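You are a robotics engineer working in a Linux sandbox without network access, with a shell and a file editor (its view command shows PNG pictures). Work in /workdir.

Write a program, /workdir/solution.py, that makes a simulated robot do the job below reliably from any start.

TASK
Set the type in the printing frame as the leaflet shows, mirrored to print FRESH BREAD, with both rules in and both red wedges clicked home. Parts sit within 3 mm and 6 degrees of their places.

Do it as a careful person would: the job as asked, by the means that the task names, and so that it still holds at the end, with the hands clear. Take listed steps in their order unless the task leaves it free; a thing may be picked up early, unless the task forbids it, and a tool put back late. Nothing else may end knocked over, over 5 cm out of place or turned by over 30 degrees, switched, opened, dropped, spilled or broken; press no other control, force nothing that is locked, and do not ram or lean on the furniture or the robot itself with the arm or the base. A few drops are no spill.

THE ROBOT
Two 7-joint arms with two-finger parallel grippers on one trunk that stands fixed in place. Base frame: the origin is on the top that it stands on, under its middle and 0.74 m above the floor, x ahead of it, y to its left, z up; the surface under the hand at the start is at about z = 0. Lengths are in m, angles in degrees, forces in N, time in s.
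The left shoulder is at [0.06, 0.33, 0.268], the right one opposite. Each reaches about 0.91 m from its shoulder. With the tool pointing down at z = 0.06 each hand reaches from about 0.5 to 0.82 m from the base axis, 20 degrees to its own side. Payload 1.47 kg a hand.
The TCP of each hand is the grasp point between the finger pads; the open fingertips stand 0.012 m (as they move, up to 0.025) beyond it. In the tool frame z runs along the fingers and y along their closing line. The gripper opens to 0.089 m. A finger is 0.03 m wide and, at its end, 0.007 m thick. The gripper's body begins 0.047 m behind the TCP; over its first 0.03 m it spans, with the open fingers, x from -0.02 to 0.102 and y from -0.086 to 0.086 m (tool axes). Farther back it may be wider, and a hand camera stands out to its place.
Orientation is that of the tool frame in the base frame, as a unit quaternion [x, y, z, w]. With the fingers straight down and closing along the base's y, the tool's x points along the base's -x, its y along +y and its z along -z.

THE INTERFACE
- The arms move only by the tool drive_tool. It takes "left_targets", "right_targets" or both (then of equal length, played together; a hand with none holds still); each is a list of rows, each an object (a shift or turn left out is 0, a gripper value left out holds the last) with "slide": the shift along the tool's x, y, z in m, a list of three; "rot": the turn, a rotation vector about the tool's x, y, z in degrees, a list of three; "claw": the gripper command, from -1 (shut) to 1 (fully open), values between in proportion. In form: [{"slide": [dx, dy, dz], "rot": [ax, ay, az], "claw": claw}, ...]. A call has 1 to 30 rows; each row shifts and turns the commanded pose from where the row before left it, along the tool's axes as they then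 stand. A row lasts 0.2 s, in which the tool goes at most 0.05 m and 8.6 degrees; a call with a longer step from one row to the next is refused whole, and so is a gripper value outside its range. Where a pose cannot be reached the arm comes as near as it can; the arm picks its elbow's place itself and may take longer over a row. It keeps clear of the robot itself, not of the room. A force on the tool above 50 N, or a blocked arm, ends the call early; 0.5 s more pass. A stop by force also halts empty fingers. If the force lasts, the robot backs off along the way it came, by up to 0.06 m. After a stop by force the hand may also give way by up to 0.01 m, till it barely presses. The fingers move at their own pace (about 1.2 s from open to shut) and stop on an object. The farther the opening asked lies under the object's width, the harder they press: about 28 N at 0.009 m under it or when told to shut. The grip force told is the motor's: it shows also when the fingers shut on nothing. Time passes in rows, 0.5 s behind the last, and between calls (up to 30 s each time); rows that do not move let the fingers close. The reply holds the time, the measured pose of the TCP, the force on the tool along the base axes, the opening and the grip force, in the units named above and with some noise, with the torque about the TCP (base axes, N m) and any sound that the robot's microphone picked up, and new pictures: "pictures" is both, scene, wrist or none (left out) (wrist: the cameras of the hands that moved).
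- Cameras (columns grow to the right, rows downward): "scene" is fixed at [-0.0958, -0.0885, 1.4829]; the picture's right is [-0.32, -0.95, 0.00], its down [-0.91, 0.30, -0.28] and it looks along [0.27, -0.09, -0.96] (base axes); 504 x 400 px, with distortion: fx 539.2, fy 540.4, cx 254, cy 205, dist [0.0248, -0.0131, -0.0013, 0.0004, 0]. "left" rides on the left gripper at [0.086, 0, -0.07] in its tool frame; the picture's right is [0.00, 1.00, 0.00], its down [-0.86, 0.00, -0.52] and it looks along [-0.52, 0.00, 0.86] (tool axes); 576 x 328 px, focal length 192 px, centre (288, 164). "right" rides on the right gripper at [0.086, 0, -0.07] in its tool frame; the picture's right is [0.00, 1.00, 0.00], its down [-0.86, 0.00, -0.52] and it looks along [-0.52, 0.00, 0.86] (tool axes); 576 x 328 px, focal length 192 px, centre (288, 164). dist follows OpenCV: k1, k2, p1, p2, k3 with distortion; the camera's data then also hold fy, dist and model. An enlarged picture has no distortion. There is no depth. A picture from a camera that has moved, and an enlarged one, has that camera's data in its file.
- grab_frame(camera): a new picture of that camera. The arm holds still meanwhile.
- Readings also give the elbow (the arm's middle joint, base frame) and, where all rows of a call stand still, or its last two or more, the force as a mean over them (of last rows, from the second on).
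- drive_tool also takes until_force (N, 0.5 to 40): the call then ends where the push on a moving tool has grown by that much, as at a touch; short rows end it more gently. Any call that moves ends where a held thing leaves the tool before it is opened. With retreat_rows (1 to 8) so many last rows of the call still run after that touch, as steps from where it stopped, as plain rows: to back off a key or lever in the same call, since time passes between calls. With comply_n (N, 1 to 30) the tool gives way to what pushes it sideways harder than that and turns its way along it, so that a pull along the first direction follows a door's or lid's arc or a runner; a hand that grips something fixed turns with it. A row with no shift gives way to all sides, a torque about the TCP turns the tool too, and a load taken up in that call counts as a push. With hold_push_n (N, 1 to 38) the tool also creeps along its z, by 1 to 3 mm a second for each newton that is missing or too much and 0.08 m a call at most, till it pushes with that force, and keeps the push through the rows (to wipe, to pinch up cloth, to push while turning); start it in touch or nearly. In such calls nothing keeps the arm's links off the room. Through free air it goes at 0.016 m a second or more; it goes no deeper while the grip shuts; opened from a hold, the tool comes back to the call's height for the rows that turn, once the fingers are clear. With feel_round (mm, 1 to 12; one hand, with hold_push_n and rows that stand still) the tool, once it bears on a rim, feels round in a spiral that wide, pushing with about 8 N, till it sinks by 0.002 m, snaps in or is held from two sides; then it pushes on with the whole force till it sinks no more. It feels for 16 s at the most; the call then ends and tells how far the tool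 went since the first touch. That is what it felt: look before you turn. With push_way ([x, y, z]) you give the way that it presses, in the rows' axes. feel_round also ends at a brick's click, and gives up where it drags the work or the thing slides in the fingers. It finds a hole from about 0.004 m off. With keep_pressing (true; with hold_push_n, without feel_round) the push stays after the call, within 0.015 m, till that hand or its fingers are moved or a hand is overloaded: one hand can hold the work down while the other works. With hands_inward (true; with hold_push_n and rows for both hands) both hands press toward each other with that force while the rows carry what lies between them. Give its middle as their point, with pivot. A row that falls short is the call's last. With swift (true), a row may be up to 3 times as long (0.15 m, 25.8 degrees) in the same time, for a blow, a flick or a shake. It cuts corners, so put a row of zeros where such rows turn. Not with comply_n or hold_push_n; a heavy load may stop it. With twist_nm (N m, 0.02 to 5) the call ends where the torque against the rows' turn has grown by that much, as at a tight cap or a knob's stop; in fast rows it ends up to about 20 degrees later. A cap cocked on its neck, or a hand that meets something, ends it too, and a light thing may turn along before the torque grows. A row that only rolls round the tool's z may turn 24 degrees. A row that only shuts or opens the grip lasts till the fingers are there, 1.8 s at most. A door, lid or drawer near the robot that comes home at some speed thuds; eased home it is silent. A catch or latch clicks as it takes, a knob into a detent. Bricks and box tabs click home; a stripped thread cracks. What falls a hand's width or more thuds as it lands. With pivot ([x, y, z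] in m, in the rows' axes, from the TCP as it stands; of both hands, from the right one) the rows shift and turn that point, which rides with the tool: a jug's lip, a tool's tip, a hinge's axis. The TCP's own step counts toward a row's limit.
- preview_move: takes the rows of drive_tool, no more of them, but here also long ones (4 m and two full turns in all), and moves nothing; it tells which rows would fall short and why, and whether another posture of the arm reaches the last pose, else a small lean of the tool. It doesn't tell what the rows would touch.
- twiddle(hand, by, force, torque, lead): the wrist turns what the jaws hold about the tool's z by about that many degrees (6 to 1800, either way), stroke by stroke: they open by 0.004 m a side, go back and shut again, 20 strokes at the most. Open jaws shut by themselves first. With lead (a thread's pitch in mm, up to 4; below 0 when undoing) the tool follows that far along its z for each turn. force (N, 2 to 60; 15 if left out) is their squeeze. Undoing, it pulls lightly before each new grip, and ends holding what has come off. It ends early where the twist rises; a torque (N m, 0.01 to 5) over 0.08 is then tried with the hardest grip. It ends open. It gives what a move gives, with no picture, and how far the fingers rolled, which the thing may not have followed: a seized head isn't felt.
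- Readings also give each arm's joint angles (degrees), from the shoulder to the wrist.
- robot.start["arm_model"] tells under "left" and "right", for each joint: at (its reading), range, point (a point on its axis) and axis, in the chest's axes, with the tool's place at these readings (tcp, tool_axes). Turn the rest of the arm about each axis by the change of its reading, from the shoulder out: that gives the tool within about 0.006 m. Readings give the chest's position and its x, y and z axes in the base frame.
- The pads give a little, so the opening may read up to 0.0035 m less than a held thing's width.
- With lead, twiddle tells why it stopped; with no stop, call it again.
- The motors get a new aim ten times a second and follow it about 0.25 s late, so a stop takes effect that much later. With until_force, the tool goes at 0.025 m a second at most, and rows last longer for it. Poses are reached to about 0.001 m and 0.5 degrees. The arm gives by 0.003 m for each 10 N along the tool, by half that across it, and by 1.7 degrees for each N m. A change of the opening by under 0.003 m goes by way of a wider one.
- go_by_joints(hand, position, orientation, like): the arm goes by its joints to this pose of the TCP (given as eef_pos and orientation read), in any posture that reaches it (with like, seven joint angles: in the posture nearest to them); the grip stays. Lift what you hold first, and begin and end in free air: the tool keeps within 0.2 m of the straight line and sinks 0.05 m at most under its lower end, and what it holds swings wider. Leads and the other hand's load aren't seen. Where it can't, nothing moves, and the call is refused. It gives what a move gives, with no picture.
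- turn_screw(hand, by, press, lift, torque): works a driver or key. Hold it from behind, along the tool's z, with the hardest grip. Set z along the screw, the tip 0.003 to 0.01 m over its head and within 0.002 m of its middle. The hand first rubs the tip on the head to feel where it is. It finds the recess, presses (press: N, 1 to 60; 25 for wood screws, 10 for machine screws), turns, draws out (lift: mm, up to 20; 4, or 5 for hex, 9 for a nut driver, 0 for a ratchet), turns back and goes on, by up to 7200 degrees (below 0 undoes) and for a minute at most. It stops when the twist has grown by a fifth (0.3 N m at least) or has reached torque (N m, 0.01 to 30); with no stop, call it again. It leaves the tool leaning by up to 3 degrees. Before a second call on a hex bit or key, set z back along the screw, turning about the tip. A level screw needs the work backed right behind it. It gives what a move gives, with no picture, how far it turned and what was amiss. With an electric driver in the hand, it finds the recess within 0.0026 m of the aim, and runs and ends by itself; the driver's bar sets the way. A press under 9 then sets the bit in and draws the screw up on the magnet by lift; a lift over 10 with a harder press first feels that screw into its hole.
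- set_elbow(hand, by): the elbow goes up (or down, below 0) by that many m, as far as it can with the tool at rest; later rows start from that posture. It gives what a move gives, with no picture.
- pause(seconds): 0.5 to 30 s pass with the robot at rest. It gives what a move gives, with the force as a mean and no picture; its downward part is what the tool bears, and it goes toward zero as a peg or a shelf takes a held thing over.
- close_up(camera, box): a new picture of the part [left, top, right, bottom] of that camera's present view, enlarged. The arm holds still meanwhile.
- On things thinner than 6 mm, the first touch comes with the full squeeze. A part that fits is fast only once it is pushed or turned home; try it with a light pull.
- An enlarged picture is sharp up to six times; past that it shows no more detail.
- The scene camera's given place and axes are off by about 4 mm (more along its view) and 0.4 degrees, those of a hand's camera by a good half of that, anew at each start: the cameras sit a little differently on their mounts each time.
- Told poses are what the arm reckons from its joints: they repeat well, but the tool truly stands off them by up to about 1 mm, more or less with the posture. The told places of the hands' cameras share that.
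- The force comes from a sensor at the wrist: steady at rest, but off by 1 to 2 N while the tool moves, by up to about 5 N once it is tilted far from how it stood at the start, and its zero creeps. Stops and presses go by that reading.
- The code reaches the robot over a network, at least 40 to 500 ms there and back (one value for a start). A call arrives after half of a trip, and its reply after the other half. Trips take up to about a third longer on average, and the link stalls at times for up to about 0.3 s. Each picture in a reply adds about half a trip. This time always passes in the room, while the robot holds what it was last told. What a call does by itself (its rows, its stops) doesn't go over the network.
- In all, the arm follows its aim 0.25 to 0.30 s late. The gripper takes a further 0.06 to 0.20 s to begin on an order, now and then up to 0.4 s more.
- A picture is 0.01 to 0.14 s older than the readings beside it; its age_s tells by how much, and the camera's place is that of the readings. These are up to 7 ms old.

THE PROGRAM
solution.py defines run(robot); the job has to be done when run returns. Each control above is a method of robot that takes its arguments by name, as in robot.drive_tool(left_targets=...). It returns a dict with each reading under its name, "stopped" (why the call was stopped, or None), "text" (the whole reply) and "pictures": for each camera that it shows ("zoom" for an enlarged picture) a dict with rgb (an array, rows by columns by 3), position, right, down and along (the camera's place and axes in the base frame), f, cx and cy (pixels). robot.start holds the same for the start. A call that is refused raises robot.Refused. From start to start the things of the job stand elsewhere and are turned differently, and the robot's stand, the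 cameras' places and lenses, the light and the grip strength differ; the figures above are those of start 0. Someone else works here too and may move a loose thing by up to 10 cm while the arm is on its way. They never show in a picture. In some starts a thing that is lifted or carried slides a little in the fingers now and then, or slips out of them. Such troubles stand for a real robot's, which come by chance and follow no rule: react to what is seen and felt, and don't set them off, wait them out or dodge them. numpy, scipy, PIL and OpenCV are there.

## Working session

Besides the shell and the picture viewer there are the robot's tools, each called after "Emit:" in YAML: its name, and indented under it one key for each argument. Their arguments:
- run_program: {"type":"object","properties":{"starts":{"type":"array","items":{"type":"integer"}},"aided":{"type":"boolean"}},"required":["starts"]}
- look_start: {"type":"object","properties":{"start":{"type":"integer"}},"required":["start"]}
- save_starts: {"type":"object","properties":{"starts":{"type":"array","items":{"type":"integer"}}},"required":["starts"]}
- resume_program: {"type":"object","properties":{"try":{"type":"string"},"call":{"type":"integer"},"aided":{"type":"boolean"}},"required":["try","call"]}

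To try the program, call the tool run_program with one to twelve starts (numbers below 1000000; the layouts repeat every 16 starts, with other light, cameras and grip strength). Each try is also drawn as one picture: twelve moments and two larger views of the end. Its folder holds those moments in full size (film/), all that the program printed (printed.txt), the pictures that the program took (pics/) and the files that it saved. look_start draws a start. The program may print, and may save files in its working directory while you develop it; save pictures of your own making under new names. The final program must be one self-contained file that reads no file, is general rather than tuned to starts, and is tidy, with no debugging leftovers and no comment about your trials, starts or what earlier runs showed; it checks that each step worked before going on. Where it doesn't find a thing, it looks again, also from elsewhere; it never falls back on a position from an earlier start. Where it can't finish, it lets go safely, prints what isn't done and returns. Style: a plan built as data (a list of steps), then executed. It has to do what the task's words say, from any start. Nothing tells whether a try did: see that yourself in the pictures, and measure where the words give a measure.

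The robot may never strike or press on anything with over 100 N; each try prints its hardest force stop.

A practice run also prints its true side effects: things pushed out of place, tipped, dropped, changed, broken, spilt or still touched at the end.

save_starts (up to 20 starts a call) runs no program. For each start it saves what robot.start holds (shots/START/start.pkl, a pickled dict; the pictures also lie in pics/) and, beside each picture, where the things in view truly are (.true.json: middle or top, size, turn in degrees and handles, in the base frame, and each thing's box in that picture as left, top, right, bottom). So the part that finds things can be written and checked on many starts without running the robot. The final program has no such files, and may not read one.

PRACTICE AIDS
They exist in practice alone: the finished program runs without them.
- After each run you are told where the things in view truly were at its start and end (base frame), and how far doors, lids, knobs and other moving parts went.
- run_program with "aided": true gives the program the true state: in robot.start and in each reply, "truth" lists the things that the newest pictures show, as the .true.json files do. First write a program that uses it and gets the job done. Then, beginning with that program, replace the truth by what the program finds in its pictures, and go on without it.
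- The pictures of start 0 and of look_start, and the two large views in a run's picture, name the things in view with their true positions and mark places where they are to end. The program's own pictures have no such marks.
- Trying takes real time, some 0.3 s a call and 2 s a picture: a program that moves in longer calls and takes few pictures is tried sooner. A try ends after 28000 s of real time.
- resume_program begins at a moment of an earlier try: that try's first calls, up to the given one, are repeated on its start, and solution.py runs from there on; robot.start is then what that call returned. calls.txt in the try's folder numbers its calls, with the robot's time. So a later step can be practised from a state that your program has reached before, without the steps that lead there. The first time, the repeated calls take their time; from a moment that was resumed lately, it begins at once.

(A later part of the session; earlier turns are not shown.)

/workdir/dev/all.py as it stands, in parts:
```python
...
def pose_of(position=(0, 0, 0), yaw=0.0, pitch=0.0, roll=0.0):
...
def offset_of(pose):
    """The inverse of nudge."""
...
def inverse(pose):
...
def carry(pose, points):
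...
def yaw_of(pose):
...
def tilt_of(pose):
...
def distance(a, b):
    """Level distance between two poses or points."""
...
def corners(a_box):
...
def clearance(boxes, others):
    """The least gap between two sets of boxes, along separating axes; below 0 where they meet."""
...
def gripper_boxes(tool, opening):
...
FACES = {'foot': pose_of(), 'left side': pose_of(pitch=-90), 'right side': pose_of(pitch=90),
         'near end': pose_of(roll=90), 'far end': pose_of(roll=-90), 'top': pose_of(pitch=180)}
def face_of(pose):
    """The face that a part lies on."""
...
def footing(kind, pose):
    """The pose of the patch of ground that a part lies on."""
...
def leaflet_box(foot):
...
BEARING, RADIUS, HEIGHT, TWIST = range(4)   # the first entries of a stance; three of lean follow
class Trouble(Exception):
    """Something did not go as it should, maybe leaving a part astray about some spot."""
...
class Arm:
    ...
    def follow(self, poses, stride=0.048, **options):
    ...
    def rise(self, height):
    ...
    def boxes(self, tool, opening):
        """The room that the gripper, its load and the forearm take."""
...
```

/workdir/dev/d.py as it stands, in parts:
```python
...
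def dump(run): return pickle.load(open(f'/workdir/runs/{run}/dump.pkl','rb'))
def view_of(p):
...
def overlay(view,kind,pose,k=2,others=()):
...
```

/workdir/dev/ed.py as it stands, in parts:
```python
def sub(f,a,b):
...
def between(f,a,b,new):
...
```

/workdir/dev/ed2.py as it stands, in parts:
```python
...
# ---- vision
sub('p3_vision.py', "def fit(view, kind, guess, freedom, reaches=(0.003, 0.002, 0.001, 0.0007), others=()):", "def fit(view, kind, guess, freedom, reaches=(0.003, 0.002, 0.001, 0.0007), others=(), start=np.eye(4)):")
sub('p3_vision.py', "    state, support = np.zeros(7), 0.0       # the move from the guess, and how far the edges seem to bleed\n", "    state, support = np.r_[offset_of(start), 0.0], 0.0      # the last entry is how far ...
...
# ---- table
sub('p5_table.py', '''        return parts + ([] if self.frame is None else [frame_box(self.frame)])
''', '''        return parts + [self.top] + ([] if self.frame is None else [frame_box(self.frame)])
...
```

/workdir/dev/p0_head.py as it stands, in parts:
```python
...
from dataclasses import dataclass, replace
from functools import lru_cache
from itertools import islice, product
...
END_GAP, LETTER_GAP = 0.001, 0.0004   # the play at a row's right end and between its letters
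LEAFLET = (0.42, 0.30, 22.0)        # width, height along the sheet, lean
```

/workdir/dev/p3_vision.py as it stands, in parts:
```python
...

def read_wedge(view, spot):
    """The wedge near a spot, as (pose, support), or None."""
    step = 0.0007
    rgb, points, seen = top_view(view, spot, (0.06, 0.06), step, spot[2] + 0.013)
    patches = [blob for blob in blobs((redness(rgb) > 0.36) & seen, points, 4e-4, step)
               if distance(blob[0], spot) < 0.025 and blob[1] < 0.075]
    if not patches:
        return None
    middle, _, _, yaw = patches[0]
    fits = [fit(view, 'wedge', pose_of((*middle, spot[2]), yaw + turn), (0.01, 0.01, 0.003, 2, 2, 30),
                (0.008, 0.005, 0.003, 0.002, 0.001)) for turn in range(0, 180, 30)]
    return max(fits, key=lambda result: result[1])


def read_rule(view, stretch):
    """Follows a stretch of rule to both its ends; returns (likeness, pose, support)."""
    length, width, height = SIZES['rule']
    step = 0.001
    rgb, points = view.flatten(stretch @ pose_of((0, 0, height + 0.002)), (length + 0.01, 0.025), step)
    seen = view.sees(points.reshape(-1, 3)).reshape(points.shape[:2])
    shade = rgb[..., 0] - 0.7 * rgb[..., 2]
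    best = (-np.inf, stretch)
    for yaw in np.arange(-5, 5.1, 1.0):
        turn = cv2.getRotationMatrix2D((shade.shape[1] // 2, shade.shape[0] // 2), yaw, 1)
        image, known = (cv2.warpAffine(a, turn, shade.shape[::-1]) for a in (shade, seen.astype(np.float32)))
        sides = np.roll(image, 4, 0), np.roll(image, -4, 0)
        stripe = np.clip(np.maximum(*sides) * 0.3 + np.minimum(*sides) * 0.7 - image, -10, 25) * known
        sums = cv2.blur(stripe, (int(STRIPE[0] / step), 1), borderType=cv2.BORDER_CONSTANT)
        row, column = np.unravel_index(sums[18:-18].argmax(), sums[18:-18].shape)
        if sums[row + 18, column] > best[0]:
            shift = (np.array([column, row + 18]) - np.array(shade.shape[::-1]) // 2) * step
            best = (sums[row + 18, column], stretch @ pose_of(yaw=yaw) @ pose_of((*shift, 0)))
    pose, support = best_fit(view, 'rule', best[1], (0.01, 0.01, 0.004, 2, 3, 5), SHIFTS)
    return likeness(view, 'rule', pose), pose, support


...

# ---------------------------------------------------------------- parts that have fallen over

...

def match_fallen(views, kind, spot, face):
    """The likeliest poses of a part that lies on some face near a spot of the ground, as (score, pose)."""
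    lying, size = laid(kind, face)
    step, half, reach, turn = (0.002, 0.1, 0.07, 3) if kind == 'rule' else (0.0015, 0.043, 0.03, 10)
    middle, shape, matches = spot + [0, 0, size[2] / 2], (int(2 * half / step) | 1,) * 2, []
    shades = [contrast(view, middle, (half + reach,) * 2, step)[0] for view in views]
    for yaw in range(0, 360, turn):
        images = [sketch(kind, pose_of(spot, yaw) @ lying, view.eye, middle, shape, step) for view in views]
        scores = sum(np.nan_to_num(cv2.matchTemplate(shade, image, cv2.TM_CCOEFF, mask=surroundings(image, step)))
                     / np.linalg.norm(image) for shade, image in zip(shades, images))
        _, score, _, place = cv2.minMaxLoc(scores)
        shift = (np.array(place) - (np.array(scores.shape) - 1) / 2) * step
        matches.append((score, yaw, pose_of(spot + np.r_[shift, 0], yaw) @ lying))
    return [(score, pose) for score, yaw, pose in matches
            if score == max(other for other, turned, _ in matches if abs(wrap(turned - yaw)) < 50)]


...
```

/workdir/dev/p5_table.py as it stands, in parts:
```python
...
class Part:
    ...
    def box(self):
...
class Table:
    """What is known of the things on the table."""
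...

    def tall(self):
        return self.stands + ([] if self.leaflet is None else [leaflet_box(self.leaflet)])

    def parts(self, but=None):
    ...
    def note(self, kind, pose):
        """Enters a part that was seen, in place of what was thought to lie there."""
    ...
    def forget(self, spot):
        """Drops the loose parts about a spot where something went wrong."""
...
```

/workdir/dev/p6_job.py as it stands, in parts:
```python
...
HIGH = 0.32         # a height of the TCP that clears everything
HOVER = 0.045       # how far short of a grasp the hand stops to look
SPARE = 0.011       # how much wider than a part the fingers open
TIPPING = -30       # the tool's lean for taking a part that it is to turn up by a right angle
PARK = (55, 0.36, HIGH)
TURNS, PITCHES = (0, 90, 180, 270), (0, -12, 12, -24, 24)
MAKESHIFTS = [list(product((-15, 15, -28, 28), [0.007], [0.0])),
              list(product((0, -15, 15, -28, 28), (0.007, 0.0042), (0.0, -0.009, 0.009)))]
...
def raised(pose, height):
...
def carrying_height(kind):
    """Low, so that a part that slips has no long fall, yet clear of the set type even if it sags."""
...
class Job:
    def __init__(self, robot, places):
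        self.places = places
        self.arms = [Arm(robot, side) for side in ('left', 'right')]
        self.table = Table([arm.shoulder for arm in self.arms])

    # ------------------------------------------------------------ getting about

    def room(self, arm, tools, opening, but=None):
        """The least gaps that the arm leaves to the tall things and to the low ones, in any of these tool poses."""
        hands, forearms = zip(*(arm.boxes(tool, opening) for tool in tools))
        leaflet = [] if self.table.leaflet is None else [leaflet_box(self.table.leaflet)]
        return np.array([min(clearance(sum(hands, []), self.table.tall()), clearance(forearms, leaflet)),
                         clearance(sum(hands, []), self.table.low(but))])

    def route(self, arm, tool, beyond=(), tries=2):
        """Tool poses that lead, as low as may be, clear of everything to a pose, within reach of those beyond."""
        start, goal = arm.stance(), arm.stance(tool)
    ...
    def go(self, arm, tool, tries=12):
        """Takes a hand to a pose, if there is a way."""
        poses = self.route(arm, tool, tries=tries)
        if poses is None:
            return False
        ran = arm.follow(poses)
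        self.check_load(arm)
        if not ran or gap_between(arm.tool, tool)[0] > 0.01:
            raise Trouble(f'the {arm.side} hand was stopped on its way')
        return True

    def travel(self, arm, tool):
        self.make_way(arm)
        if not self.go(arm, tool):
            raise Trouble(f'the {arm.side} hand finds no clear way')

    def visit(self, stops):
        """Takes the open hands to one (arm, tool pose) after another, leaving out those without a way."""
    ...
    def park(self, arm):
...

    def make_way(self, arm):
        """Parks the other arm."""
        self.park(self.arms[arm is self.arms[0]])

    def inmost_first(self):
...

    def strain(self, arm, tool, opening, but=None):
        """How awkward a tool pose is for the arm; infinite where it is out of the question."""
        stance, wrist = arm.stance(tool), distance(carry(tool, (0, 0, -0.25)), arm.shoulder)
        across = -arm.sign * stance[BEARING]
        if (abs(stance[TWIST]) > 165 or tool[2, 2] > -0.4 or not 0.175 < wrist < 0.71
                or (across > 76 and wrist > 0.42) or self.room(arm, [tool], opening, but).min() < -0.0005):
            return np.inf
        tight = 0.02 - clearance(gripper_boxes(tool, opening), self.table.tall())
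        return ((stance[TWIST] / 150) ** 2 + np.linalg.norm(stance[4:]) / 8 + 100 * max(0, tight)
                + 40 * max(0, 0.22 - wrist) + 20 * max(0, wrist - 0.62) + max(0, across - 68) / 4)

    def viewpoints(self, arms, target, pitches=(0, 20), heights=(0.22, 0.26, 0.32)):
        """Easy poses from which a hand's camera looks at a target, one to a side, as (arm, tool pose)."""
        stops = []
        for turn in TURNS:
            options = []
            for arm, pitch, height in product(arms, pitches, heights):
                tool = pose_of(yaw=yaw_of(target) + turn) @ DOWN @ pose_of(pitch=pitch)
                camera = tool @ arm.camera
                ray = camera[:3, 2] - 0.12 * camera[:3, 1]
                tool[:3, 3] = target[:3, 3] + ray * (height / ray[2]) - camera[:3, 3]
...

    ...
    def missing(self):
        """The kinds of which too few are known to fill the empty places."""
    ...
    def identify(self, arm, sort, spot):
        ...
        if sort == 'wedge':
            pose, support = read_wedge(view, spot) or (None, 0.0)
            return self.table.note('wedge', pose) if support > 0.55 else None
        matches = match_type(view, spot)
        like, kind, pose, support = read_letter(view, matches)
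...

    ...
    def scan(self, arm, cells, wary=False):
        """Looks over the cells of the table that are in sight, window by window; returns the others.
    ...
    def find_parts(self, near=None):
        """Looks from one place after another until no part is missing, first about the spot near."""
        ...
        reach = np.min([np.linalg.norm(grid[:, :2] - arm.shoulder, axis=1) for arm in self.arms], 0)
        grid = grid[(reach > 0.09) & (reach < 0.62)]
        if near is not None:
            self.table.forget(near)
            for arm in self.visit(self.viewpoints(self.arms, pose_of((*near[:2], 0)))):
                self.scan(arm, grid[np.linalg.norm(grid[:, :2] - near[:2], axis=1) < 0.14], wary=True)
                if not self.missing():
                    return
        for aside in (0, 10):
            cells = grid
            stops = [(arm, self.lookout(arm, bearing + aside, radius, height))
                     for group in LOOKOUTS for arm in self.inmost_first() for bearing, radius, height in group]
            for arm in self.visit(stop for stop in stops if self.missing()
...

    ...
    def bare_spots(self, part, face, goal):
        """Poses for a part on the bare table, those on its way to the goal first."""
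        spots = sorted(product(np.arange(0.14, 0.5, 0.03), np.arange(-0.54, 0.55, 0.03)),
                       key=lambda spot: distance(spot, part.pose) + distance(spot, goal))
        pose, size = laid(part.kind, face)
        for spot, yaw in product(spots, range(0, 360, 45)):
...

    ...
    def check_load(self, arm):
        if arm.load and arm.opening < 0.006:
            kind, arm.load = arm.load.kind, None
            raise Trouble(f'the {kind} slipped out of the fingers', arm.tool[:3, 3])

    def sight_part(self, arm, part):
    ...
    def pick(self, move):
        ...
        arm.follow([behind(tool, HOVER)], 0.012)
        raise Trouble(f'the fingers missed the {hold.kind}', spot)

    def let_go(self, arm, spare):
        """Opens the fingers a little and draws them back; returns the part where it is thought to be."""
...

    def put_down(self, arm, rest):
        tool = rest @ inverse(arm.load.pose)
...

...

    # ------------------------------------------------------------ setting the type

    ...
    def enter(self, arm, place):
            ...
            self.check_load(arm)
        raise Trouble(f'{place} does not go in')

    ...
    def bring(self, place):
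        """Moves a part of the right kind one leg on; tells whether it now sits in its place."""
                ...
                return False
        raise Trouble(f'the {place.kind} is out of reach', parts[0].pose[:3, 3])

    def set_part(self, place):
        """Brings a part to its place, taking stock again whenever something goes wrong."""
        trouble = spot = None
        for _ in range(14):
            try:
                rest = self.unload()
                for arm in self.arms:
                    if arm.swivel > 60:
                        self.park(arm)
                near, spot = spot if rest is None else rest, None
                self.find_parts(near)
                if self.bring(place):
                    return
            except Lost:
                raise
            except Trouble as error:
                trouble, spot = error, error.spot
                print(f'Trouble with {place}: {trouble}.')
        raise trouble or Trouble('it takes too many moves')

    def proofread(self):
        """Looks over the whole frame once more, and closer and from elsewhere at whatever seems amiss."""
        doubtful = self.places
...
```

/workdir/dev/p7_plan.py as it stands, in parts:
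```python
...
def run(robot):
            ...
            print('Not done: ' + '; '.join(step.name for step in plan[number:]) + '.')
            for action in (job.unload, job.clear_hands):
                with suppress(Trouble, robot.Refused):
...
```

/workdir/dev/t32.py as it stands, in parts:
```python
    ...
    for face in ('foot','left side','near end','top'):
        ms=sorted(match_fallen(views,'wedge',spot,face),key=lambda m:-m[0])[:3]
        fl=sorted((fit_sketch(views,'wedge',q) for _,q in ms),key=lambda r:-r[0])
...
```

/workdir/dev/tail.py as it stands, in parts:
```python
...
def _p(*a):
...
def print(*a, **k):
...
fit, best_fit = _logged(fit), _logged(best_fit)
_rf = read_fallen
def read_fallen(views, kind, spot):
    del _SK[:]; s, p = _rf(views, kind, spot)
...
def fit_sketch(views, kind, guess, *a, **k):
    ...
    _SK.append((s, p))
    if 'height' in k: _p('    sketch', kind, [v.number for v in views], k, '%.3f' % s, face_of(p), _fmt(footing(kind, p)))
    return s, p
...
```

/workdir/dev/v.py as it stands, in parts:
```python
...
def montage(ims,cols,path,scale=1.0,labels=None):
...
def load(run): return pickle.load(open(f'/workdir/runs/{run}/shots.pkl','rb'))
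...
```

View /tmp/a.png

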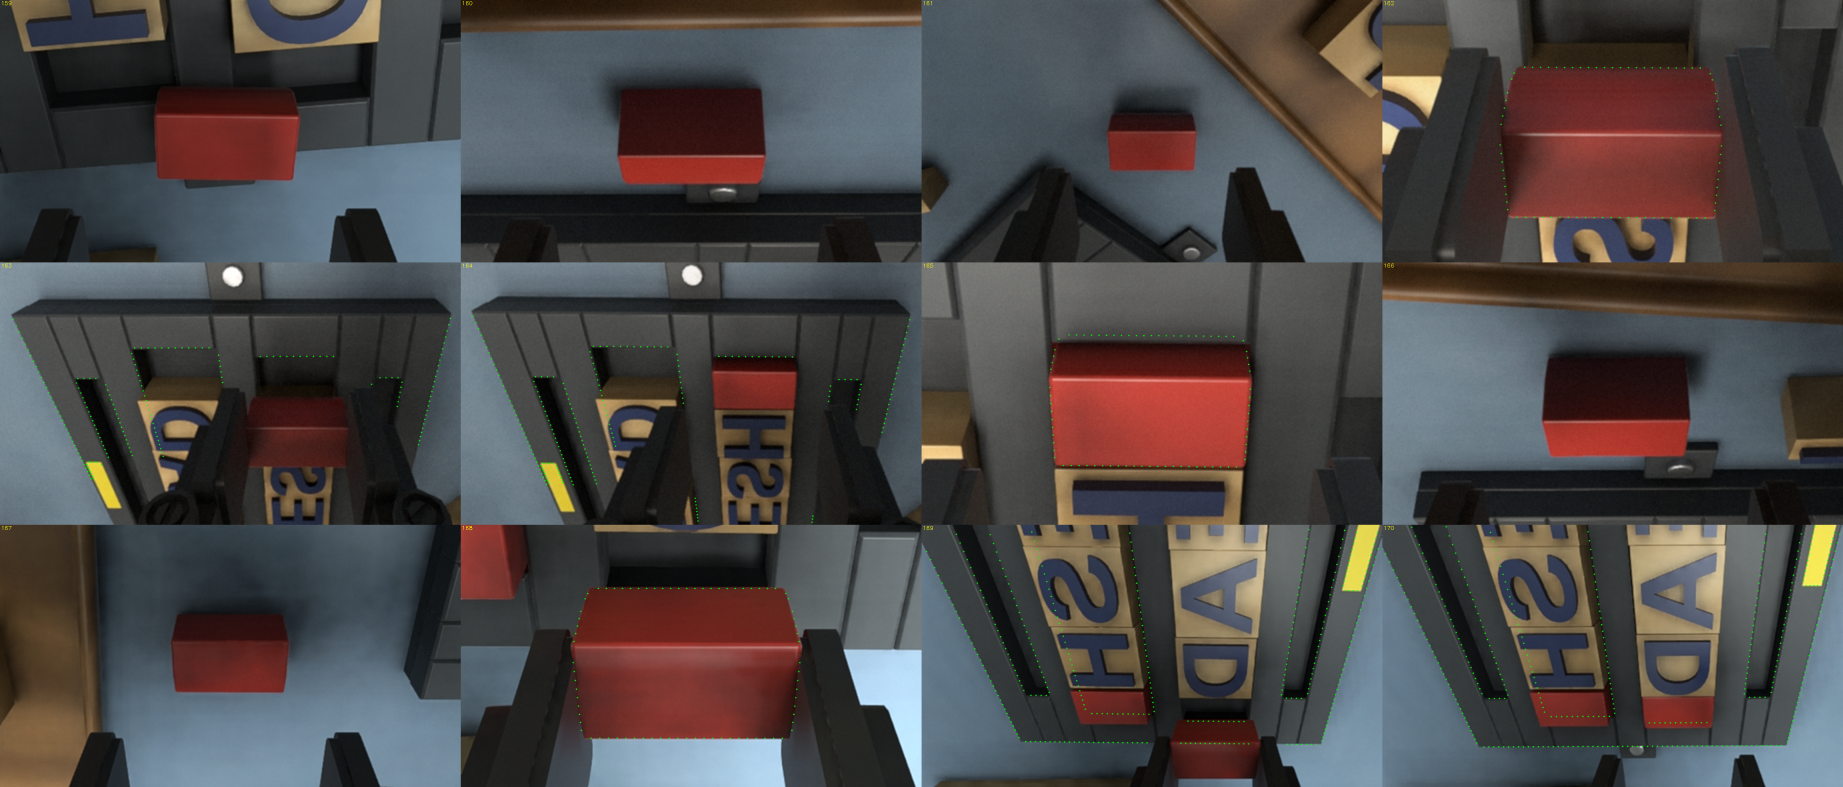

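```bash
cd /workdir/dev; grep -B6 -A8 "stopped on its way" ../runs/021_start106/log.txt | cut -c1-330; grep -h -B3 -A3 "slipped" ../runs/021_start1{07,08,10,11}/log.txt ../runs/017*/log.txt | cut -c1-250; cat ed.py build.sh res.py
```

```text
  < identify (left, type, [ 0.48  0.09 -0.  ]) -> Part(S <0.4781 0.0910 -0.0001 y-59.4 t0.4>)
    drive 7 {'until_force': 6} <0.4777 0.0923 0.0366 y120.4 t179.7> F [-0.2, -1.0, 0.8] w 0.0467  
> insert (left, the S in the far row) t=323 cpu=27 sw [44, 20]
## Trouble with the S in the far row: the S slipped out of the fingers.
> find_parts ([0.34 0.12 0.08]) t=326 cpu=27 sw [55, 20]
    drive 20 {} <0.3369 0.1212 0.0762 y90.2 t179.5> F [0.0, -0.4, 0.3] w 0.0 row 1 (left hand): the held thing left the tool 
## Trouble with the S in the far row: the left hand was stopped on its way.
> find_parts (None) t=327 cpu=28 sw [55, 20]
  < identify (left, type, [0.4  0.1  0.01]) -> Part(S <0.3971 0.1024 0.0177 y-77.0 t0.4>)
> pick (Move(0.2 right Hold(kind='S', face='foot', turn=0, pitch=0, slant=0, depth=0.007, slide=0.0) <0.3971 0.1024 0.0177 y-77.0 t0.0> <0.3368 0.1199 0.0080 y-90.0 t0.0>)) t=337 cpu=28 sw [10, 20]
  < identify (right, type, [0.4  0.1  0.02]) -> Part(S <0.3957 0.1026 0.0202 y-76.9 t0.4>)
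    drive 7 {'until_force': 6} <0.3954 0.1045 0.0569 y-76.6 t179.8> F [-0.4, 0.7, -0.6] w 0.0467  
> insert (right, the S in the far row) t=352 cpu=28 sw [10, 54]
    fit sight_load S pic 144 [-0.26 -0.31 -0.52] [-0.26  0.27 -0.11] sup 0.79
    fit sight_frame frame pic 145 [-0.61  0.39  0.82] [-0.26  0.05 -0.01] sup 0.88
    drive 7 {'until_force': 6} <0.2857 -0.5043 0.0420 y-173.3 t179.9> F [0.2, -0.3, 0.1] w 0.0467  
> insert (right, the wedge in the far row) t=503 cpu=26 sw [19, 12]
    drive 19 {} <0.3783 -0.3230 0.0775 y-130.2 t179.6> F [0.3, -0.2, 0.1] w 0.0 row 12 (right hand): the held thing left the tool 
## Trouble with the wedge in the far row: the wedge slipped out of the fingers.
> find_parts ([ 0.38 -0.32  0.08]) t=506 cpu=26 sw [19, 3]
  < identify (right, type, [ 0.36 -0.36  0.  ]) -> Part(rule <0.3403 -0.3645 -0.0006 y174.5 t1.4>)
  < identify (right, type, [ 0.32 -0.26  0.01]) -> None
--
    drive 7 {'until_force': 6} <0.3798 -0.2711 0.0363 y90.4 t180.0> F [0.1, 0.0, 0.2] w 0.0466  
> insert (right, the R in the near row) t=657 cpu=41 sw [15, 54]
    drive 30 {} <0.1963 -0.1409 0.0762 y-101.4 t179.6> F [-0.1, -0.1, 0.2] w 0.0 row 30 (right hand): the held thing left the tool 
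## Trouble with the R in the near row: the R slipped out of the fingers.
> find_parts ([ 0.2  -0.14  0.08]) t=664 cpu=41 sw [15, 32]
  < identify (right, type, [ 0.18 -0.13  0.01]) -> Part(R <0.1923 -0.1288 0.0156 y-78.9 t26.2>)
> pick (Move(2.6 right Hold(kind='R', face='foot', turn=180, pitch=0, slant=-15, depth=0.0042, slide=-0.009) <0.1923 -0.1288 0.0156 y-78.9 t26.2> <0.3500 -0.1800 0.0000 y-0.0 t0.0>)) t=668 cpu=43 sw [15, 25]
--
    drive 6 {'until_force': 6} <0.1085 -0.1239 0.0378 y137.8 t179.9> F [-0.3, -0.4, 0.4] w 0.0474  
> insert (right, the F in the far row) t=129 cpu=15 sw [18, 26]
    drive 23 {} <0.1139 -0.1213 0.0765 y142.6 t179.7> F [0.2, 0.2, 0.8] w 0.0 row 3 (right hand): the held thing left the tool 
## Trouble with the F in the far row: the F slipped out of the fingers.
> find_parts ([ 0.11 -0.12  0.08]) t=130 cpu=15 sw [18, 25]
  < identify (right, type, [ 0.11 -0.12  0.  ]) -> Part(F <0.1055 -0.1237 -0.0009 y137.6 t0.3>)
> pick (Move(3.3 right Hold(kind='F', face='foot', turn=0, pitch=0) <0.1055 -0.1237 -0.0009 y137.6 t0.0> <0.2875 -0.1192 0.0080 y-89.7 t0.0>)) t=134 cpu=16 sw [18, 8]
--
    drive 6 {'until_force': 6} <0.0773 0.1202 0.0358 y-111.0 t179.8> F [-0.1, -0.2, 0.0] w 0.0466  
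> insert (left, the A in the near row) t=492 cpu=26 sw [24, 19]
    drive 13 {} <0.1894 0.0623 0.0786 y-89.8 t179.6> F [-0.3, -0.4, 0.4] w 0.0 row 11 (left hand): the held thing left the tool 
## Trouble with the A in the near row: the A slipped out of the fingers.
> find_parts ([0.19 0.06 0.08]) t=495 cpu=26 sw [23, 19]
  < identify (left, type, [0.17 0.09 0.  ]) -> None
  < identify (left, type, [0.17 0.09 0.  ]) -> None
--
> pick (Move(4.7 left Hold(kind='A', face='near end', turn=180, pitch=-12) <0.1577 0.0802 0.0176 y-86.7 t90.0> <0.1400 0.1912 0.0180 y-0.0 t90.0>)) t=518 cpu=48 sw [37, 19]
    sketch A [141] {'height': 0.0005} 0.865 near end <0.1464 0.0820 0.0003 y-87.2 t0.7>
    drive 6 {'until_force': 6} <0.1469 0.0765 0.0556 y92.9 t168.1> F [0.1, -0.4, 0.1] w 0.0337  
## Trouble with the A in the near row: the A slipped out of the fingers.
> find_parts ([0.15 0.08 0.1 ]) t=553 cpu=49 sw [6, 19]
    drive 1 {} <0.1600 0.0763 0.1494 y-179.5 t179.6> F [-0.2, -0.2, 0.0] w 0.0888  ['heard: thud']
  < identify (left, type, [0.2  0.09 0.  ]) -> None
def sub(f,a,b):
    s=open(f).read(); assert s.count(a)==1,(f,a,s.count(a)); open(f,'w').write(s.replace(a,b))
def between(f,a,b,new):
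    s=open(f).read(); i=s.index(a); j=s.index(b,i) if b else len(s); open(f,'w').write(s[:i]+new+s[j:])
cd /workdir/dev; cat p[0-9]_*.py > all.py; cat all.py tail.py > ../solution.py; python3 -c "import all"

# ---- harness: goes on from the end state of an earlier try
def run(robot):
    robot.start = pickle.load(open('/workdir/shots/%d/start.pkl' % START, 'rb'))
    job = Job(robot, places_in_order())
    reply = robot.pause(seconds=0.5)
    D = pickle.load(open('/workdir/runs/%s/dump.pkl' % RUN, 'rb'))
    T = job.table
    T.frame, T.leaflet = D['frame'], D['leaflet']
    T.loose = [Part(k, p) for k, p in D['loose']]
    T.set = {Place(k, po, x): Part(k, p) for k, po, x, p in D['set']}
    for p in D['pics']:
        t = p['told']
        if p['who'][0] == 'scan':
            T.views.append(View(dict(rgb=cv2.imdecode(p['jpg'], -1), position=t[:3, 3], right=t[:3, 0], down=t[:3, 1], along=t[:3, 2], f=p['f'], cx=p['centre'][0] + .5, cy=p['centre'][1] + .5), p['mount'], p['screens']))
    mounts = []
    for p in D['pics']:
        if not np.allclose(p['mount'], np.eye(4)) and not any(np.allclose(p['mount'], m) for m in mounts): mounts.append(p['mount'])
    for a in job.arms:
        a.note(reply)
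        line = [l for l in open('/workdir/runs/%s/log.txt' % RUN) if 'mount' in l][job.arms.index(a)]
        first = np.array(line.split('[')[1].split(']')[0].split(), float) / 1000
        a.mount = min(mounts, key=lambda m: np.linalg.norm(m[:3, 3] - first))
    try:
        for place in [p for p in job.places if p not in T.set][:COUNT]:
            job.set_part(place)
        job.clear_hands()
    except Exception:
        _p(traceback.format_exc()); raise
    finally:
        pickle.dump(dict(pics=_PICS, fits=_LOG['fits'], frame=T.frame, leaflet=T.leaflet, loose=[(p.kind, p.pose) for p in T.loose], set=[(k.kind, k.pocket, k.x, p.pose) for k, p in T.set.items()]), open('dump.pkl', 'wb'))
```

```bash
cd /workdir/dev; mkdir -p old3; cp p*.py old3/; cat > e40.py <<'E'
from ed import *
# ---- the wall
sub('p0_head.py',"LEAFLET = (0.42, 0.30, 22.0)        # width, height along the sheet, lean\n",
"LEAFLET = (0.42, 0.30, 22.0)        # width, height along the sheet, lean\n"
"TABLE_EDGE = 0.46                   # how far the table goes on behind the frame's middle; a wall stands there\n")
sub('p5_table.py',"""    def tall(self):
        return self.stands + ([] if self.leaflet is None else [leaflet_box(self.leaflet)])
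""","""    def backdrop(self):
        \"\"\"The leaflet and the wall behind it.\"\"\"
        if self.leaflet is None:
            return []
        return [leaflet_box(self.leaflet), box(self.frame, (-1, TABLE_EDGE, 0), (1, TABLE_EDGE + 0.5, 1))]

    def tall(self):
        return self.stands + self.backdrop()
""")
sub('p6_job.py',"""        leaflet = [] if self.table.leaflet is None else [leaflet_box(self.table.leaflet)]
        return np.array([min(clearance(sum(hands, []), self.table.tall()), clearance(forearms, leaflet)),
""","""        return np.array([min(clearance(sum(hands, []), self.table.tall()), clearance(forearms, self.table.backdrop())),
""")
# ---- poses that came to nothing
sub('p6_job.py',"""        self.table = Table([arm.shoulder for arm in self.arms])

    # ------------------------------------------------------------ getting about
""","""        self.table = Table([arm.shoulder for arm in self.arms])
        self.shunned = []       # (arm, tool pose) pairs that came to nothing with the part at hand

    # ------------------------------------------------------------ getting about

    def other(self, arm):
        return self.arms[arm is self.arms[0]]

    def shun(self, arm, tool, message, spot=None):
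        \"\"\"Notes a tool pose that is not to be tried again; returns the trouble to raise.\"\"\"
        self.shunned.append((arm, tool))
        return Trouble(message, spot)
""")
sub('p6_job.py',"raise Trouble(f'the {arm.side} hand was stopped on its way')","raise self.shun(arm, tool, f'the {arm.side} hand was stopped on its way')")
sub('p6_job.py',"raise Trouble(f'the {arm.side} hand finds no clear way')","raise self.shun(arm, tool, f'the {arm.side} hand finds no clear way')")
sub('p6_job.py',"raise Trouble(f'the fingers missed the {hold.kind}', spot)","raise self.shun(arm, tool, f'the fingers missed the {hold.kind}', spot)")
sub('p6_job.py',"raise Trouble(f'{place} does not go in')","raise self.shun(arm, entry, f'{place} does not go in')")
sub('p6_job.py',"""    def make_way(self, arm):
        \"\"\"Parks the other arm.\"\"\"
        self.park(self.arms[arm is self.arms[0]])
""","""    def make_way(self, arm):
        self.park(self.other(arm))
""")
between('p6_job.py',"    def strain(self","    def viewpoints(",'''    def strain(self, arm, tool, opening, but=None):
        """How awkward a tool pose is for the arm; infinite where it is out of the question."""
        stance = arm.stance(tool)
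        across = -arm.sign * stance[BEARING]
        reach, apart = (distance(carry(tool, (0, 0, -0.25)), one.shoulder) for one in (arm, self.other(arm)))
        if (abs(stance[TWIST]) > 165 or tool[2, 2] > -0.4 or not 0.175 < reach < 0.71 or apart < 0.22
                or (across > 76 and reach > 0.42)
                or any(one is arm and (np.abs(pose - tool) < ALIKE).all() for one, pose in self.shunned)
                or self.room(arm, [tool], opening, but).min() < -0.0005):
            return np.inf
        tight = 0.02 - clearance(gripper_boxes(tool, opening), self.table.tall())
        return ((stance[TWIST] / 150) ** 2 + np.linalg.norm(stance[4:]) / 8 + 100 * max(0, tight)
                + 40 * max(0, 0.22 - reach, 0.26 - apart) + 20 * max(0, reach - 0.62) + max(0, across - 68) / 4)

''')
sub('p6_job.py',"PARK = (55, 0.36, HIGH)\n","PARK = (55, 0.36, HIGH)\nALIKE = (0.12, 0.12, 0.12, 0.055)   # how far the columns of two poses may differ for them to count as one\n")
sub('p6_job.py',"""        spots = sorted(product(np.arange(0.14, 0.5, 0.03), np.arange(-0.54, 0.55, 0.03)),
                       key=lambda spot: distance(spot, part.pose) + distance(spot, goal))
""","""        spots = sorted((spot for spot in product(np.arange(0.14, 0.5, 0.03), np.arange(-0.54, 0.55, 0.03))
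                        if all(distance(spot, arm.shoulder) > 0.23 for arm in self.arms)),
                       key=lambda spot: distance(spot, part.pose) + distance(spot, goal))
""")
sub('p6_job.py',"""            kind, arm.load = arm.load.kind, None
""","""            kind, arm.load = arm.load.kind, None
            arm.rise(0.002)     # the robot ends a move at the loss, if it has not done so yet
""")
between('p6_job.py',"    def put_down(self","    # ------------------------------------------------------------ setting the type",'''    def lower(self, arm, rest):
        """Lowers the held part toward a resting place until it touches, and lets go of it."""
        arm.follow([raised(rest, -0.006) @ inverse(arm.load.pose)], 0.002, until_force=4)
        self.check_load(arm)
        self.table.note(self.let_go(arm, SPARE).kind, rest)

    def put_down(self, arm, rest):
        tool = rest @ inverse(arm.load.pose)
        self.travel(arm, raised(tool, carrying_height(arm.load.kind)))
        arm.follow([raised(tool, 0.022)], 0.01)
        self.lower(arm, rest)

    def unload(self, tries=16):
        """Lifts low hands clear and puts down what one still holds, on a bare spot if it can; returns where."""
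        for arm in self.arms:
            lowest = min(corners(a_box)[:, 2].min() for a_box in arm.boxes(arm.tool, arm.opening)[0])
            if lowest < 0.037:
                arm.rise(0.04 - lowest)
                self.check_load(arm)
            if arm.load:
                part, grip = Part(arm.load.kind, arm.tool @ arm.load.pose), inverse(arm.load.pose)
                rests = (rest for rest in self.bare_spots(part, face_of(part.pose), part.pose)
                         if self.strain(arm, rest @ grip, arm.opening) < 5)
                for rest in islice(rests, tries):
                    if self.route(arm, raised(rest @ grip, HOVER), [rest @ grip]):
                        self.put_down(arm, rest)
                        return rest[:3, 3]
                self.lower(arm, raised(part.pose, -footing(part.kind, part.pose)[2, 3]))
                return part.pose[:3, 3]
        return None

''')
sub('p6_job.py',"""        raise Trouble(f'the {place.kind} is out of reach', parts[0].pose[:3, 3])
""","""        self.shunned.clear()
        raise Trouble(f'the {place.kind} is out of reach', parts[0].pose[:3, 3])
""")
between('p6_job.py',"    def set_part(self","    def proofread(",'''    def set_part(self, place):
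        """Brings a part to its place, taking stock again whenever something goes wrong."""
        trouble, spot, self.shunned = Trouble('it takes too many moves'), None, []
        for _ in range(14):
            try:
                rest = self.unload()
                spot = spot if rest is None else rest
                for arm in self.arms:
                    if arm.swivel > 60:
                        self.park(arm)
                self.find_parts(spot)
                spot = None
                if self.bring(place):
                    return
            except Lost:
                raise
            except Trouble as error:
                trouble, spot = error, spot if error.spot is None else error.spot
                print(f'Trouble with {place}: {trouble}.')
        raise trouble

''')
sub('p7_plan.py',"for action in (job.unload, job.clear_hands):","for action in (job.unload, partial(job.unload, tries=0), job.clear_hands):")
sub('p0_head.py',"from functools import lru_cache","from functools import lru_cache, partial")
sub('p6_job.py',"""        grid = grid[(reach > 0.09) & (reach < 0.62)]
        if near is not None:
            self.table.forget(near)
            for arm in self.visit(self.viewpoints(self.arms, pose_of((*near[:2], 0)))):
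                self.scan(arm, grid[np.linalg.norm(grid[:, :2] - near[:2], axis=1) < 0.14], wary=True)
                if not self.missing():
                    return
        for aside in (0, 10):
            cells = grid
""","""        if near is not None:
            self.table.forget(near)
            cells = grid[(reach > 0.09) & (np.linalg.norm(grid[:, :2] - near[:2], axis=1) < 0.14)]
            for arm in self.visit(self.viewpoints(self.arms, pose_of((*near[:2], 0)))):
                self.scan(arm, cells, wary=True)
                if not self.missing():
                    return
        for aside in (0, 10):
            cells = grid[(reach > 0.09) & (reach < 0.62)]
""")
# ---- wedges
between('p3_vision.py',"def read_wedge(","def read_rule(","")
sub('p3_vision.py',"# ---------------------------------------------------------------- parts that have fallen over","# ---------------------------------------------------------------- wedges, and parts that have fallen over")
sub('p3_vision.py',"def match_fallen(","def match_sketch(")
between('p3_vision.py',"def read_fallen(",None,'''def read_wedge(view, spot):
    """An upright wedge near a spot of the ground, as (likeness, pose, support)."""
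    _, guess = max(match_sketch([view], 'wedge', spot, 'foot'), key=lambda match: match[0])
    like, guess = fit_sketch([view], 'wedge', guess, height=0.002, rocking=0.3)
    return (like, *fit(view, 'wedge', guess, (0.004, 0.004, 0.002, 0.7, 0.7, 10)))


def read_fallen(views, kind, spot):
    """A part near a spot of the ground, on whichever face it lies and maybe leaning, as (likeness, pose)."""
    def merit(reading):
        """A wedge's faces are so alike that its edges have to tell them apart."""
        like, pose = reading
        if kind != 'wedge':
            return like
        return like + 0.3 * np.mean([fit(view, kind, pose, (0.002, 0.002, 0.001, 1, 1, 2))[1] for view in views])

    faces = {'rule': ('foot', 'near end'), 'wedge': ('foot', 'left side', 'near end', 'top')}.get(kind, FACES)
    matches = sorted((match for face in faces for match in match_sketch(views, kind, spot, face)), key=lambda m: -m[0])
    flat = sorted((fit_sketch(views, kind, pose) for _, pose in matches[:12]), key=merit, reverse=True)
    leaning = max((fit_sketch(views, kind, pose, rocking=20) for _, pose in flat[:6]), key=merit)
    return leaning if leaning[0] > flat[0][0] + 0.03 and merit(leaning) > merit(flat[0]) else flat[0]
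''')
sub('p6_job.py',"""            pose, support = read_wedge(view, spot) or (None, 0.0)
            return self.table.note('wedge', pose) if support > 0.55 else None
""","""            like, pose, support = read_wedge(view, spot)
            return self.table.note('wedge', pose) if like > 0.85 and support > 0.5 else None
""")
sub('tail.py',"if 'height' in k: _p(","if 'height' in k and 'rocking' not in k: _p(")
E
python3 e40.py && sh build.sh && awk 'length>120{print FILENAME": "FNR}' p[0-9]_*.py; sed -i 's/match_fallen/match_sketch/' t32.py; cat > t35.py <<'E'
from d import *
import glob,time
for f in sorted(glob.glob('/workdir/runs/0[12][0-9]_*/dump.pkl')):
    run=f.split('/')[3]
    if run<'016': continue
    D=dump(run)
    for x in D['fits']:
        if x[0]=='fallen':
            t=time.time(); s,p=read_fallen([view_of(D['pics'][n]) for n in x[2]],x[1],x[3])
            print(run,x[1],x[2],face_of(x[4]),'%.3f'%x[5],'->',face_of(p),'%.3f'%s,footing(x[1],p)[:3,3]*1000,'t%.1f'%tilt_of(footing(x[1],p)),'%.1fs'%(time.time()-t))
E
python3 t35.py
```

```text
018_start18 wedge [148, 149, 150, 151] left side 0.958 -> left side 0.958 [ 318.76 -300.67   18.49] t0.8 5.7s
018_start18 wedge [155, 156, 157, 158] left side 0.967 -> foot 0.956 [ 306.59 -110.76   17.97] t1.7 6.5s
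018_start18 rule [175, 176, 177, 178] near end 0.959 -> near end 0.959 [444.18 -41.03  -1.23] t0.5 14.8s
018_start18 rule [186, 187, 188] near end 0.968 -> near end 0.968 [ 479.33 -210.67   -0.57] t0.3 9.4s
021_start107 wedge [138, 139, 140] left side 0.983 -> left side 0.978 [ 429.85 -314.31   -0.08] t0.9 4.6s
021_start108 wedge [149, 150, 151] foot 0.987 -> foot 0.987 [ 369.6  -347.29    3.29] t0.4 4.4s
021_start110 wedge [127, 128, 129, 130] foot 0.989 -> foot 0.989 [140.99 170.67  -0.4 ] t0.4 5.9s
021_start110 wedge [190, 191, 192, 193] foot 0.983 -> foot 0.983 [ 250.38 -511.32    3.84] t0.2 5.9s
021_start111 wedge [213, 214, 215, 216] left side 0.990 -> foot 0.990 [502.34 194.39  -0.13] t1.2 4.9s
```

```bash
cd /workdir/dev; cat > t36.py <<'E'
from d import *
import v
D=dump('021_start107'); x=[x for x in D['fits'] if x[0]=='fallen'][0]
views=[view_of(D['pics'][n]) for n in x[2]]
ms=sorted(match_sketch(views,'wedge',x[3],'left side'),key=lambda m:-m[0])
ims=[]
for _,q in ms[:2]:
    s,q=fit_sketch(views,'wedge',q); print(s,yaw_of(footing('wedge',q)),footing('wedge',q)[:3,3])
    for w in views:
        p,sup=fit(w,'wedge',q,(0.002,0.002,0.001,1,1,2)); print('  ',sup,offset_of(inverse(q)@p)*np.r_[1000,1000,1000,57,57,57])
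        im=overlay(w,'wedge',p,3); h,wd=im.shape[:2]; ims.append(im[h//2-260:h//2+260,wd//2-300:wd//2+300])
v.montage(ims,3,'/tmp/a.png',1,list(range(6)))
E
python3 t36.py
```

```text
0.9834466196408811 65.60697212156919 [ 0.43 -0.31 -0.  ]
   0.5416666666666666 [-1.69  0.71 -0.42  0.72  0.85 -2.08]
   0.5714285714285714 [-0.02 -0.3  -0.01  0.58  1.13  0.91]
   0.9583333333333334 [-0.67 -0.18  0.18  0.8  -0.62  2.41]
0.978395569891384 -114.81699167146252 [ 0.43 -0.31 -0.  ]
   0.75 [-2.1  -0.99  0.47  1.04 -0.33  2.21]
   0.52 [-1.12 -0.42 -0.55  0.56 -3.29 -0.34]
   0.9090909090909091 [ 1.1  -0.14  0.47  0.74  0.21 -0.79]
```

View /tmp/a.png

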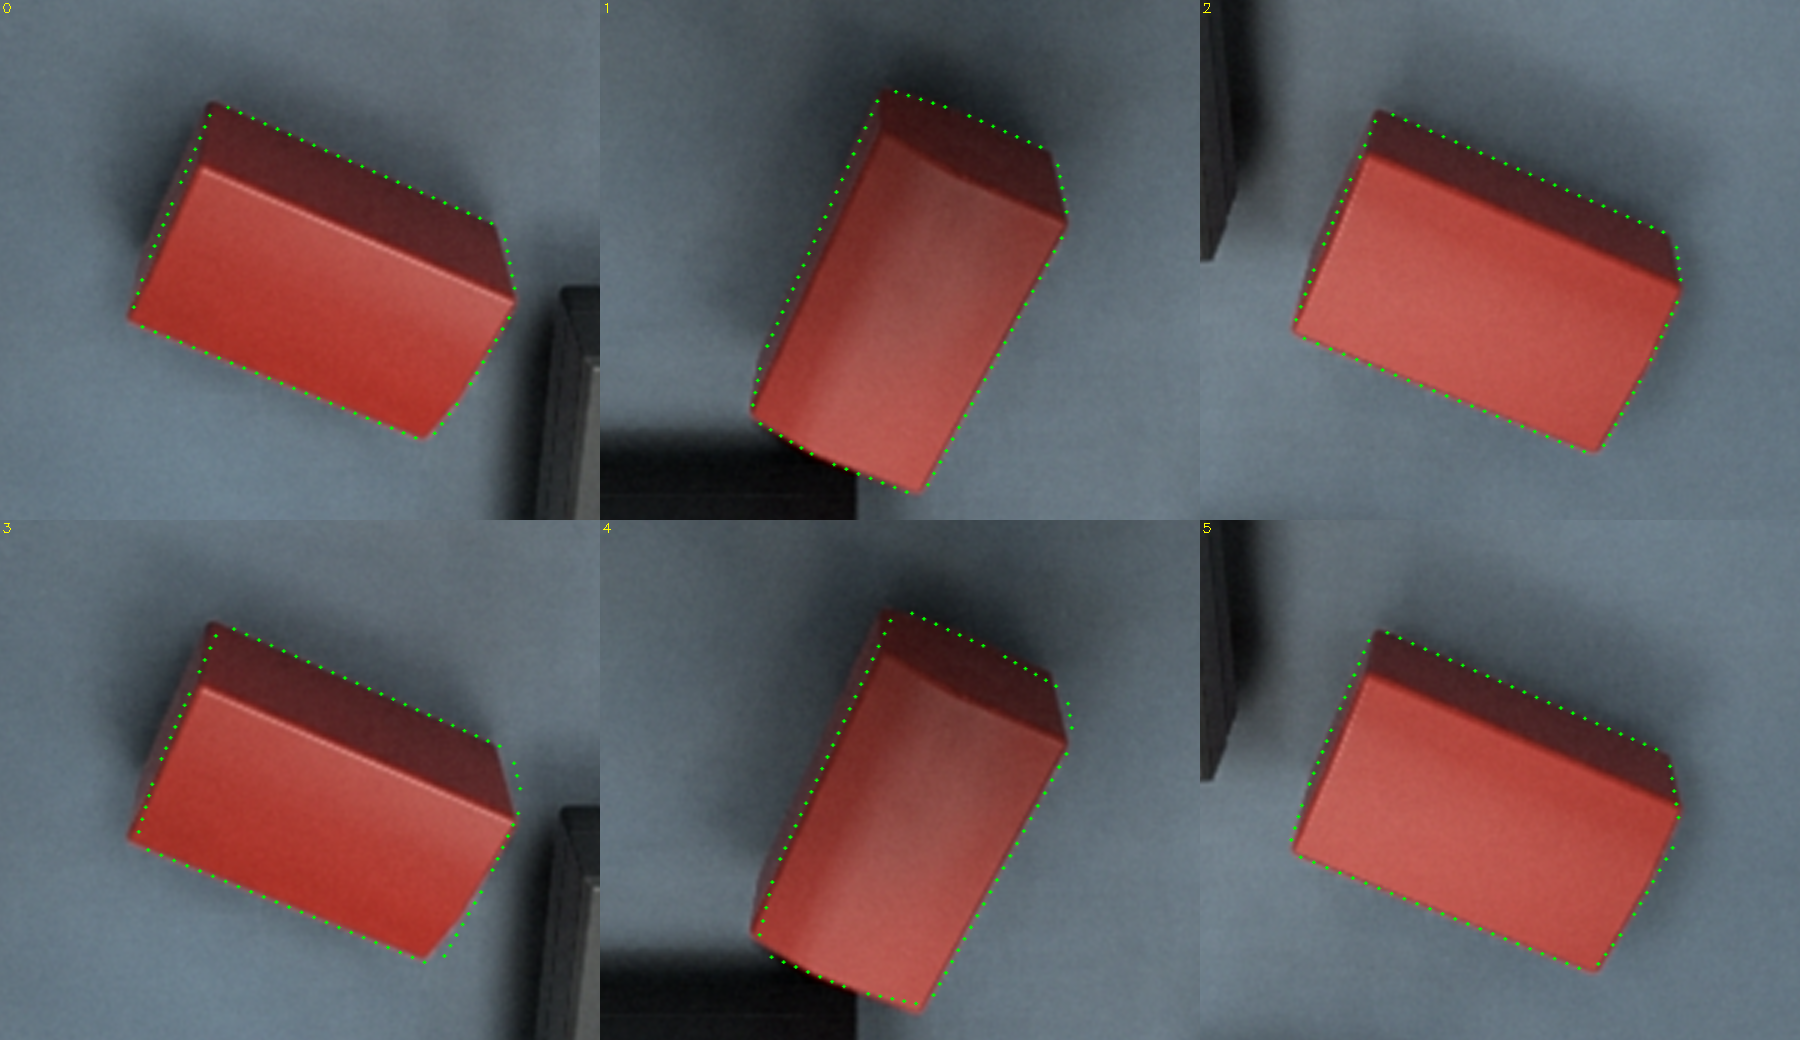

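```bash
cd /workdir/dev; cat > t37.py <<'E'
from d import *
import glob,copy
cases=[]
for f in sorted(glob.glob('/workdir/runs/0[12][0-9]_*/dump.pkl')):
    run=f.split('/')[3]
    if run<'016': continue
    D=dump(run)
    for x in D['fits']:
        if x[0]=='fallen' and x[1]=='wedge': cases.append((run,x[2],[view_of(D['pics'][n]) for n in x[2]],x[3],x[4]))
def norm(w,g):
    w=copy.copy(w); w.rgb=(w.rgb*(100/(w.rgb.mean(2,keepdims=True)+10))**g).astype('f4'); return w
for run,nums,views,spot,p in cases:
    print(run,nums)
    for face in ('foot','left side','top'):
        ms=sorted(match_sketch(views,'wedge',spot,face),key=lambda m:-m[0])[:3]
        fl=sorted((fit_sketch(views,'wedge',q) for _,q in ms),key=lambda r:-r[0])
        for sc,q in fl[:2 if face=='left side' else 1]:
            print('   %-10s %.3f'%(face,sc),*['%.2f'%np.mean([fit(norm(w,g),'wedge',q,(0.002,0.002,0.001,1,1,2))[1] for w in views]) for g in (0,0.5,1)])
E
python3 t37.py
```

```text
018_start18 [148, 149, 150, 151]
   foot       0.908 0.63 0.50 0.54
   left side  0.958 0.97 0.96 0.94
   left side  0.940 0.71 0.70 0.69
   top        0.911 0.64 0.64 0.58
018_start18 [155, 156, 157, 158]
   foot       0.956 1.00 0.98 0.94
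   left side  0.967 0.47 0.55 0.48
   left side  0.965 0.52 0.54 0.51
   top        0.957 0.74 0.75 0.77
021_start107 [138, 139, 140]
   foot       0.947 0.64 0.76 0.68
   left side  0.983 0.69 0.69 0.76
   left side  0.978 0.73 0.68 0.64
   top        0.953 0.40 0.38 0.40
021_start108 [149, 150, 151]
   foot       0.987 1.00 1.00 1.00
   left side  0.974 0.57 0.57 0.57
   left side  0.974 0.53 0.55 0.55
   top        0.969 0.81 0.81 0.81
021_start110 [127, 128, 129, 130]
   foot       0.989 1.00 1.00 1.00
   left side  0.988 0.58 0.58 0.60
   left side  0.986 0.61 0.59 0.63
   top        0.958 0.61 0.69 0.71
021_start110 [190, 191, 192, 193]
   foot       0.983 1.00 0.99 0.94
   left side  0.972 0.55 0.59 0.62
   left side  0.972 0.43 0.44 0.59
   top        0.938 0.49 0.51 0.57
021_start111 [213, 214, 215, 216]
   foot       0.990 1.00 1.00 1.00
   left side  0.990 0.81 0.81 0.82
   left side  0.988 0.71 0.72 0.73
   top        0.969 0.74 0.74 0.74
```

```bash
cd /workdir/dev; cat > e41.py <<'E'
from ed import *
between('p3_vision.py',"    def merit(reading):","    faces = {'rule'",'''    def merit(reading):
        """A wedge's faces are so alike that a close fit of its edges has to count as well."""
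        like, pose = reading
        supports = (fit(view, kind, pose, (0.002, 0.002, 0.001, 1, 1, 2))[1] for view in views)
        return like + 0.04 * (kind == 'wedge' and sum(supports) > 0.88 * len(views))

''')
sub('p3_vision.py',"    return leaning if leaning[0] > flat[0][0] + 0.03 and merit(leaning) > merit(flat[0]) else flat[0]\n","    return leaning if merit(leaning) > merit(flat[0]) + 0.03 else flat[0]\n")
E
python3 e41.py && sh build.sh && python3 t35.py
```

```text
018_start18 wedge [148, 149, 150, 151] left side 0.958 -> left side 0.958 [ 318.76 -300.67   18.49] t0.8 6.3s
018_start18 wedge [155, 156, 157, 158] left side 0.967 -> foot 0.956 [ 306.59 -110.76   17.97] t1.7 6.0s
018_start18 rule [175, 176, 177, 178] near end 0.959 -> near end 0.959 [444.18 -41.03  -1.23] t0.5 14.5s
018_start18 rule [186, 187, 188] near end 0.968 -> near end 0.968 [ 479.33 -210.67   -0.57] t0.3 7.9s
021_start107 wedge [138, 139, 140] left side 0.983 -> left side 0.983 [ 430.13 -313.53   -0.09] t0.2 4.1s
021_start108 wedge [149, 150, 151] foot 0.987 -> foot 0.987 [ 369.6  -347.29    3.29] t0.4 4.8s
021_start110 wedge [127, 128, 129, 130] foot 0.989 -> foot 0.989 [140.99 170.67  -0.4 ] t0.4 6.2s
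021_start110 wedge [190, 191, 192, 193] foot 0.983 -> foot 0.983 [ 250.38 -511.32    3.84] t0.2 6.4s
021_start111 wedge [213, 214, 215, 216] left side 0.990 -> foot 0.990 [502.34 194.39  -0.13] t1.2 5.6s
```

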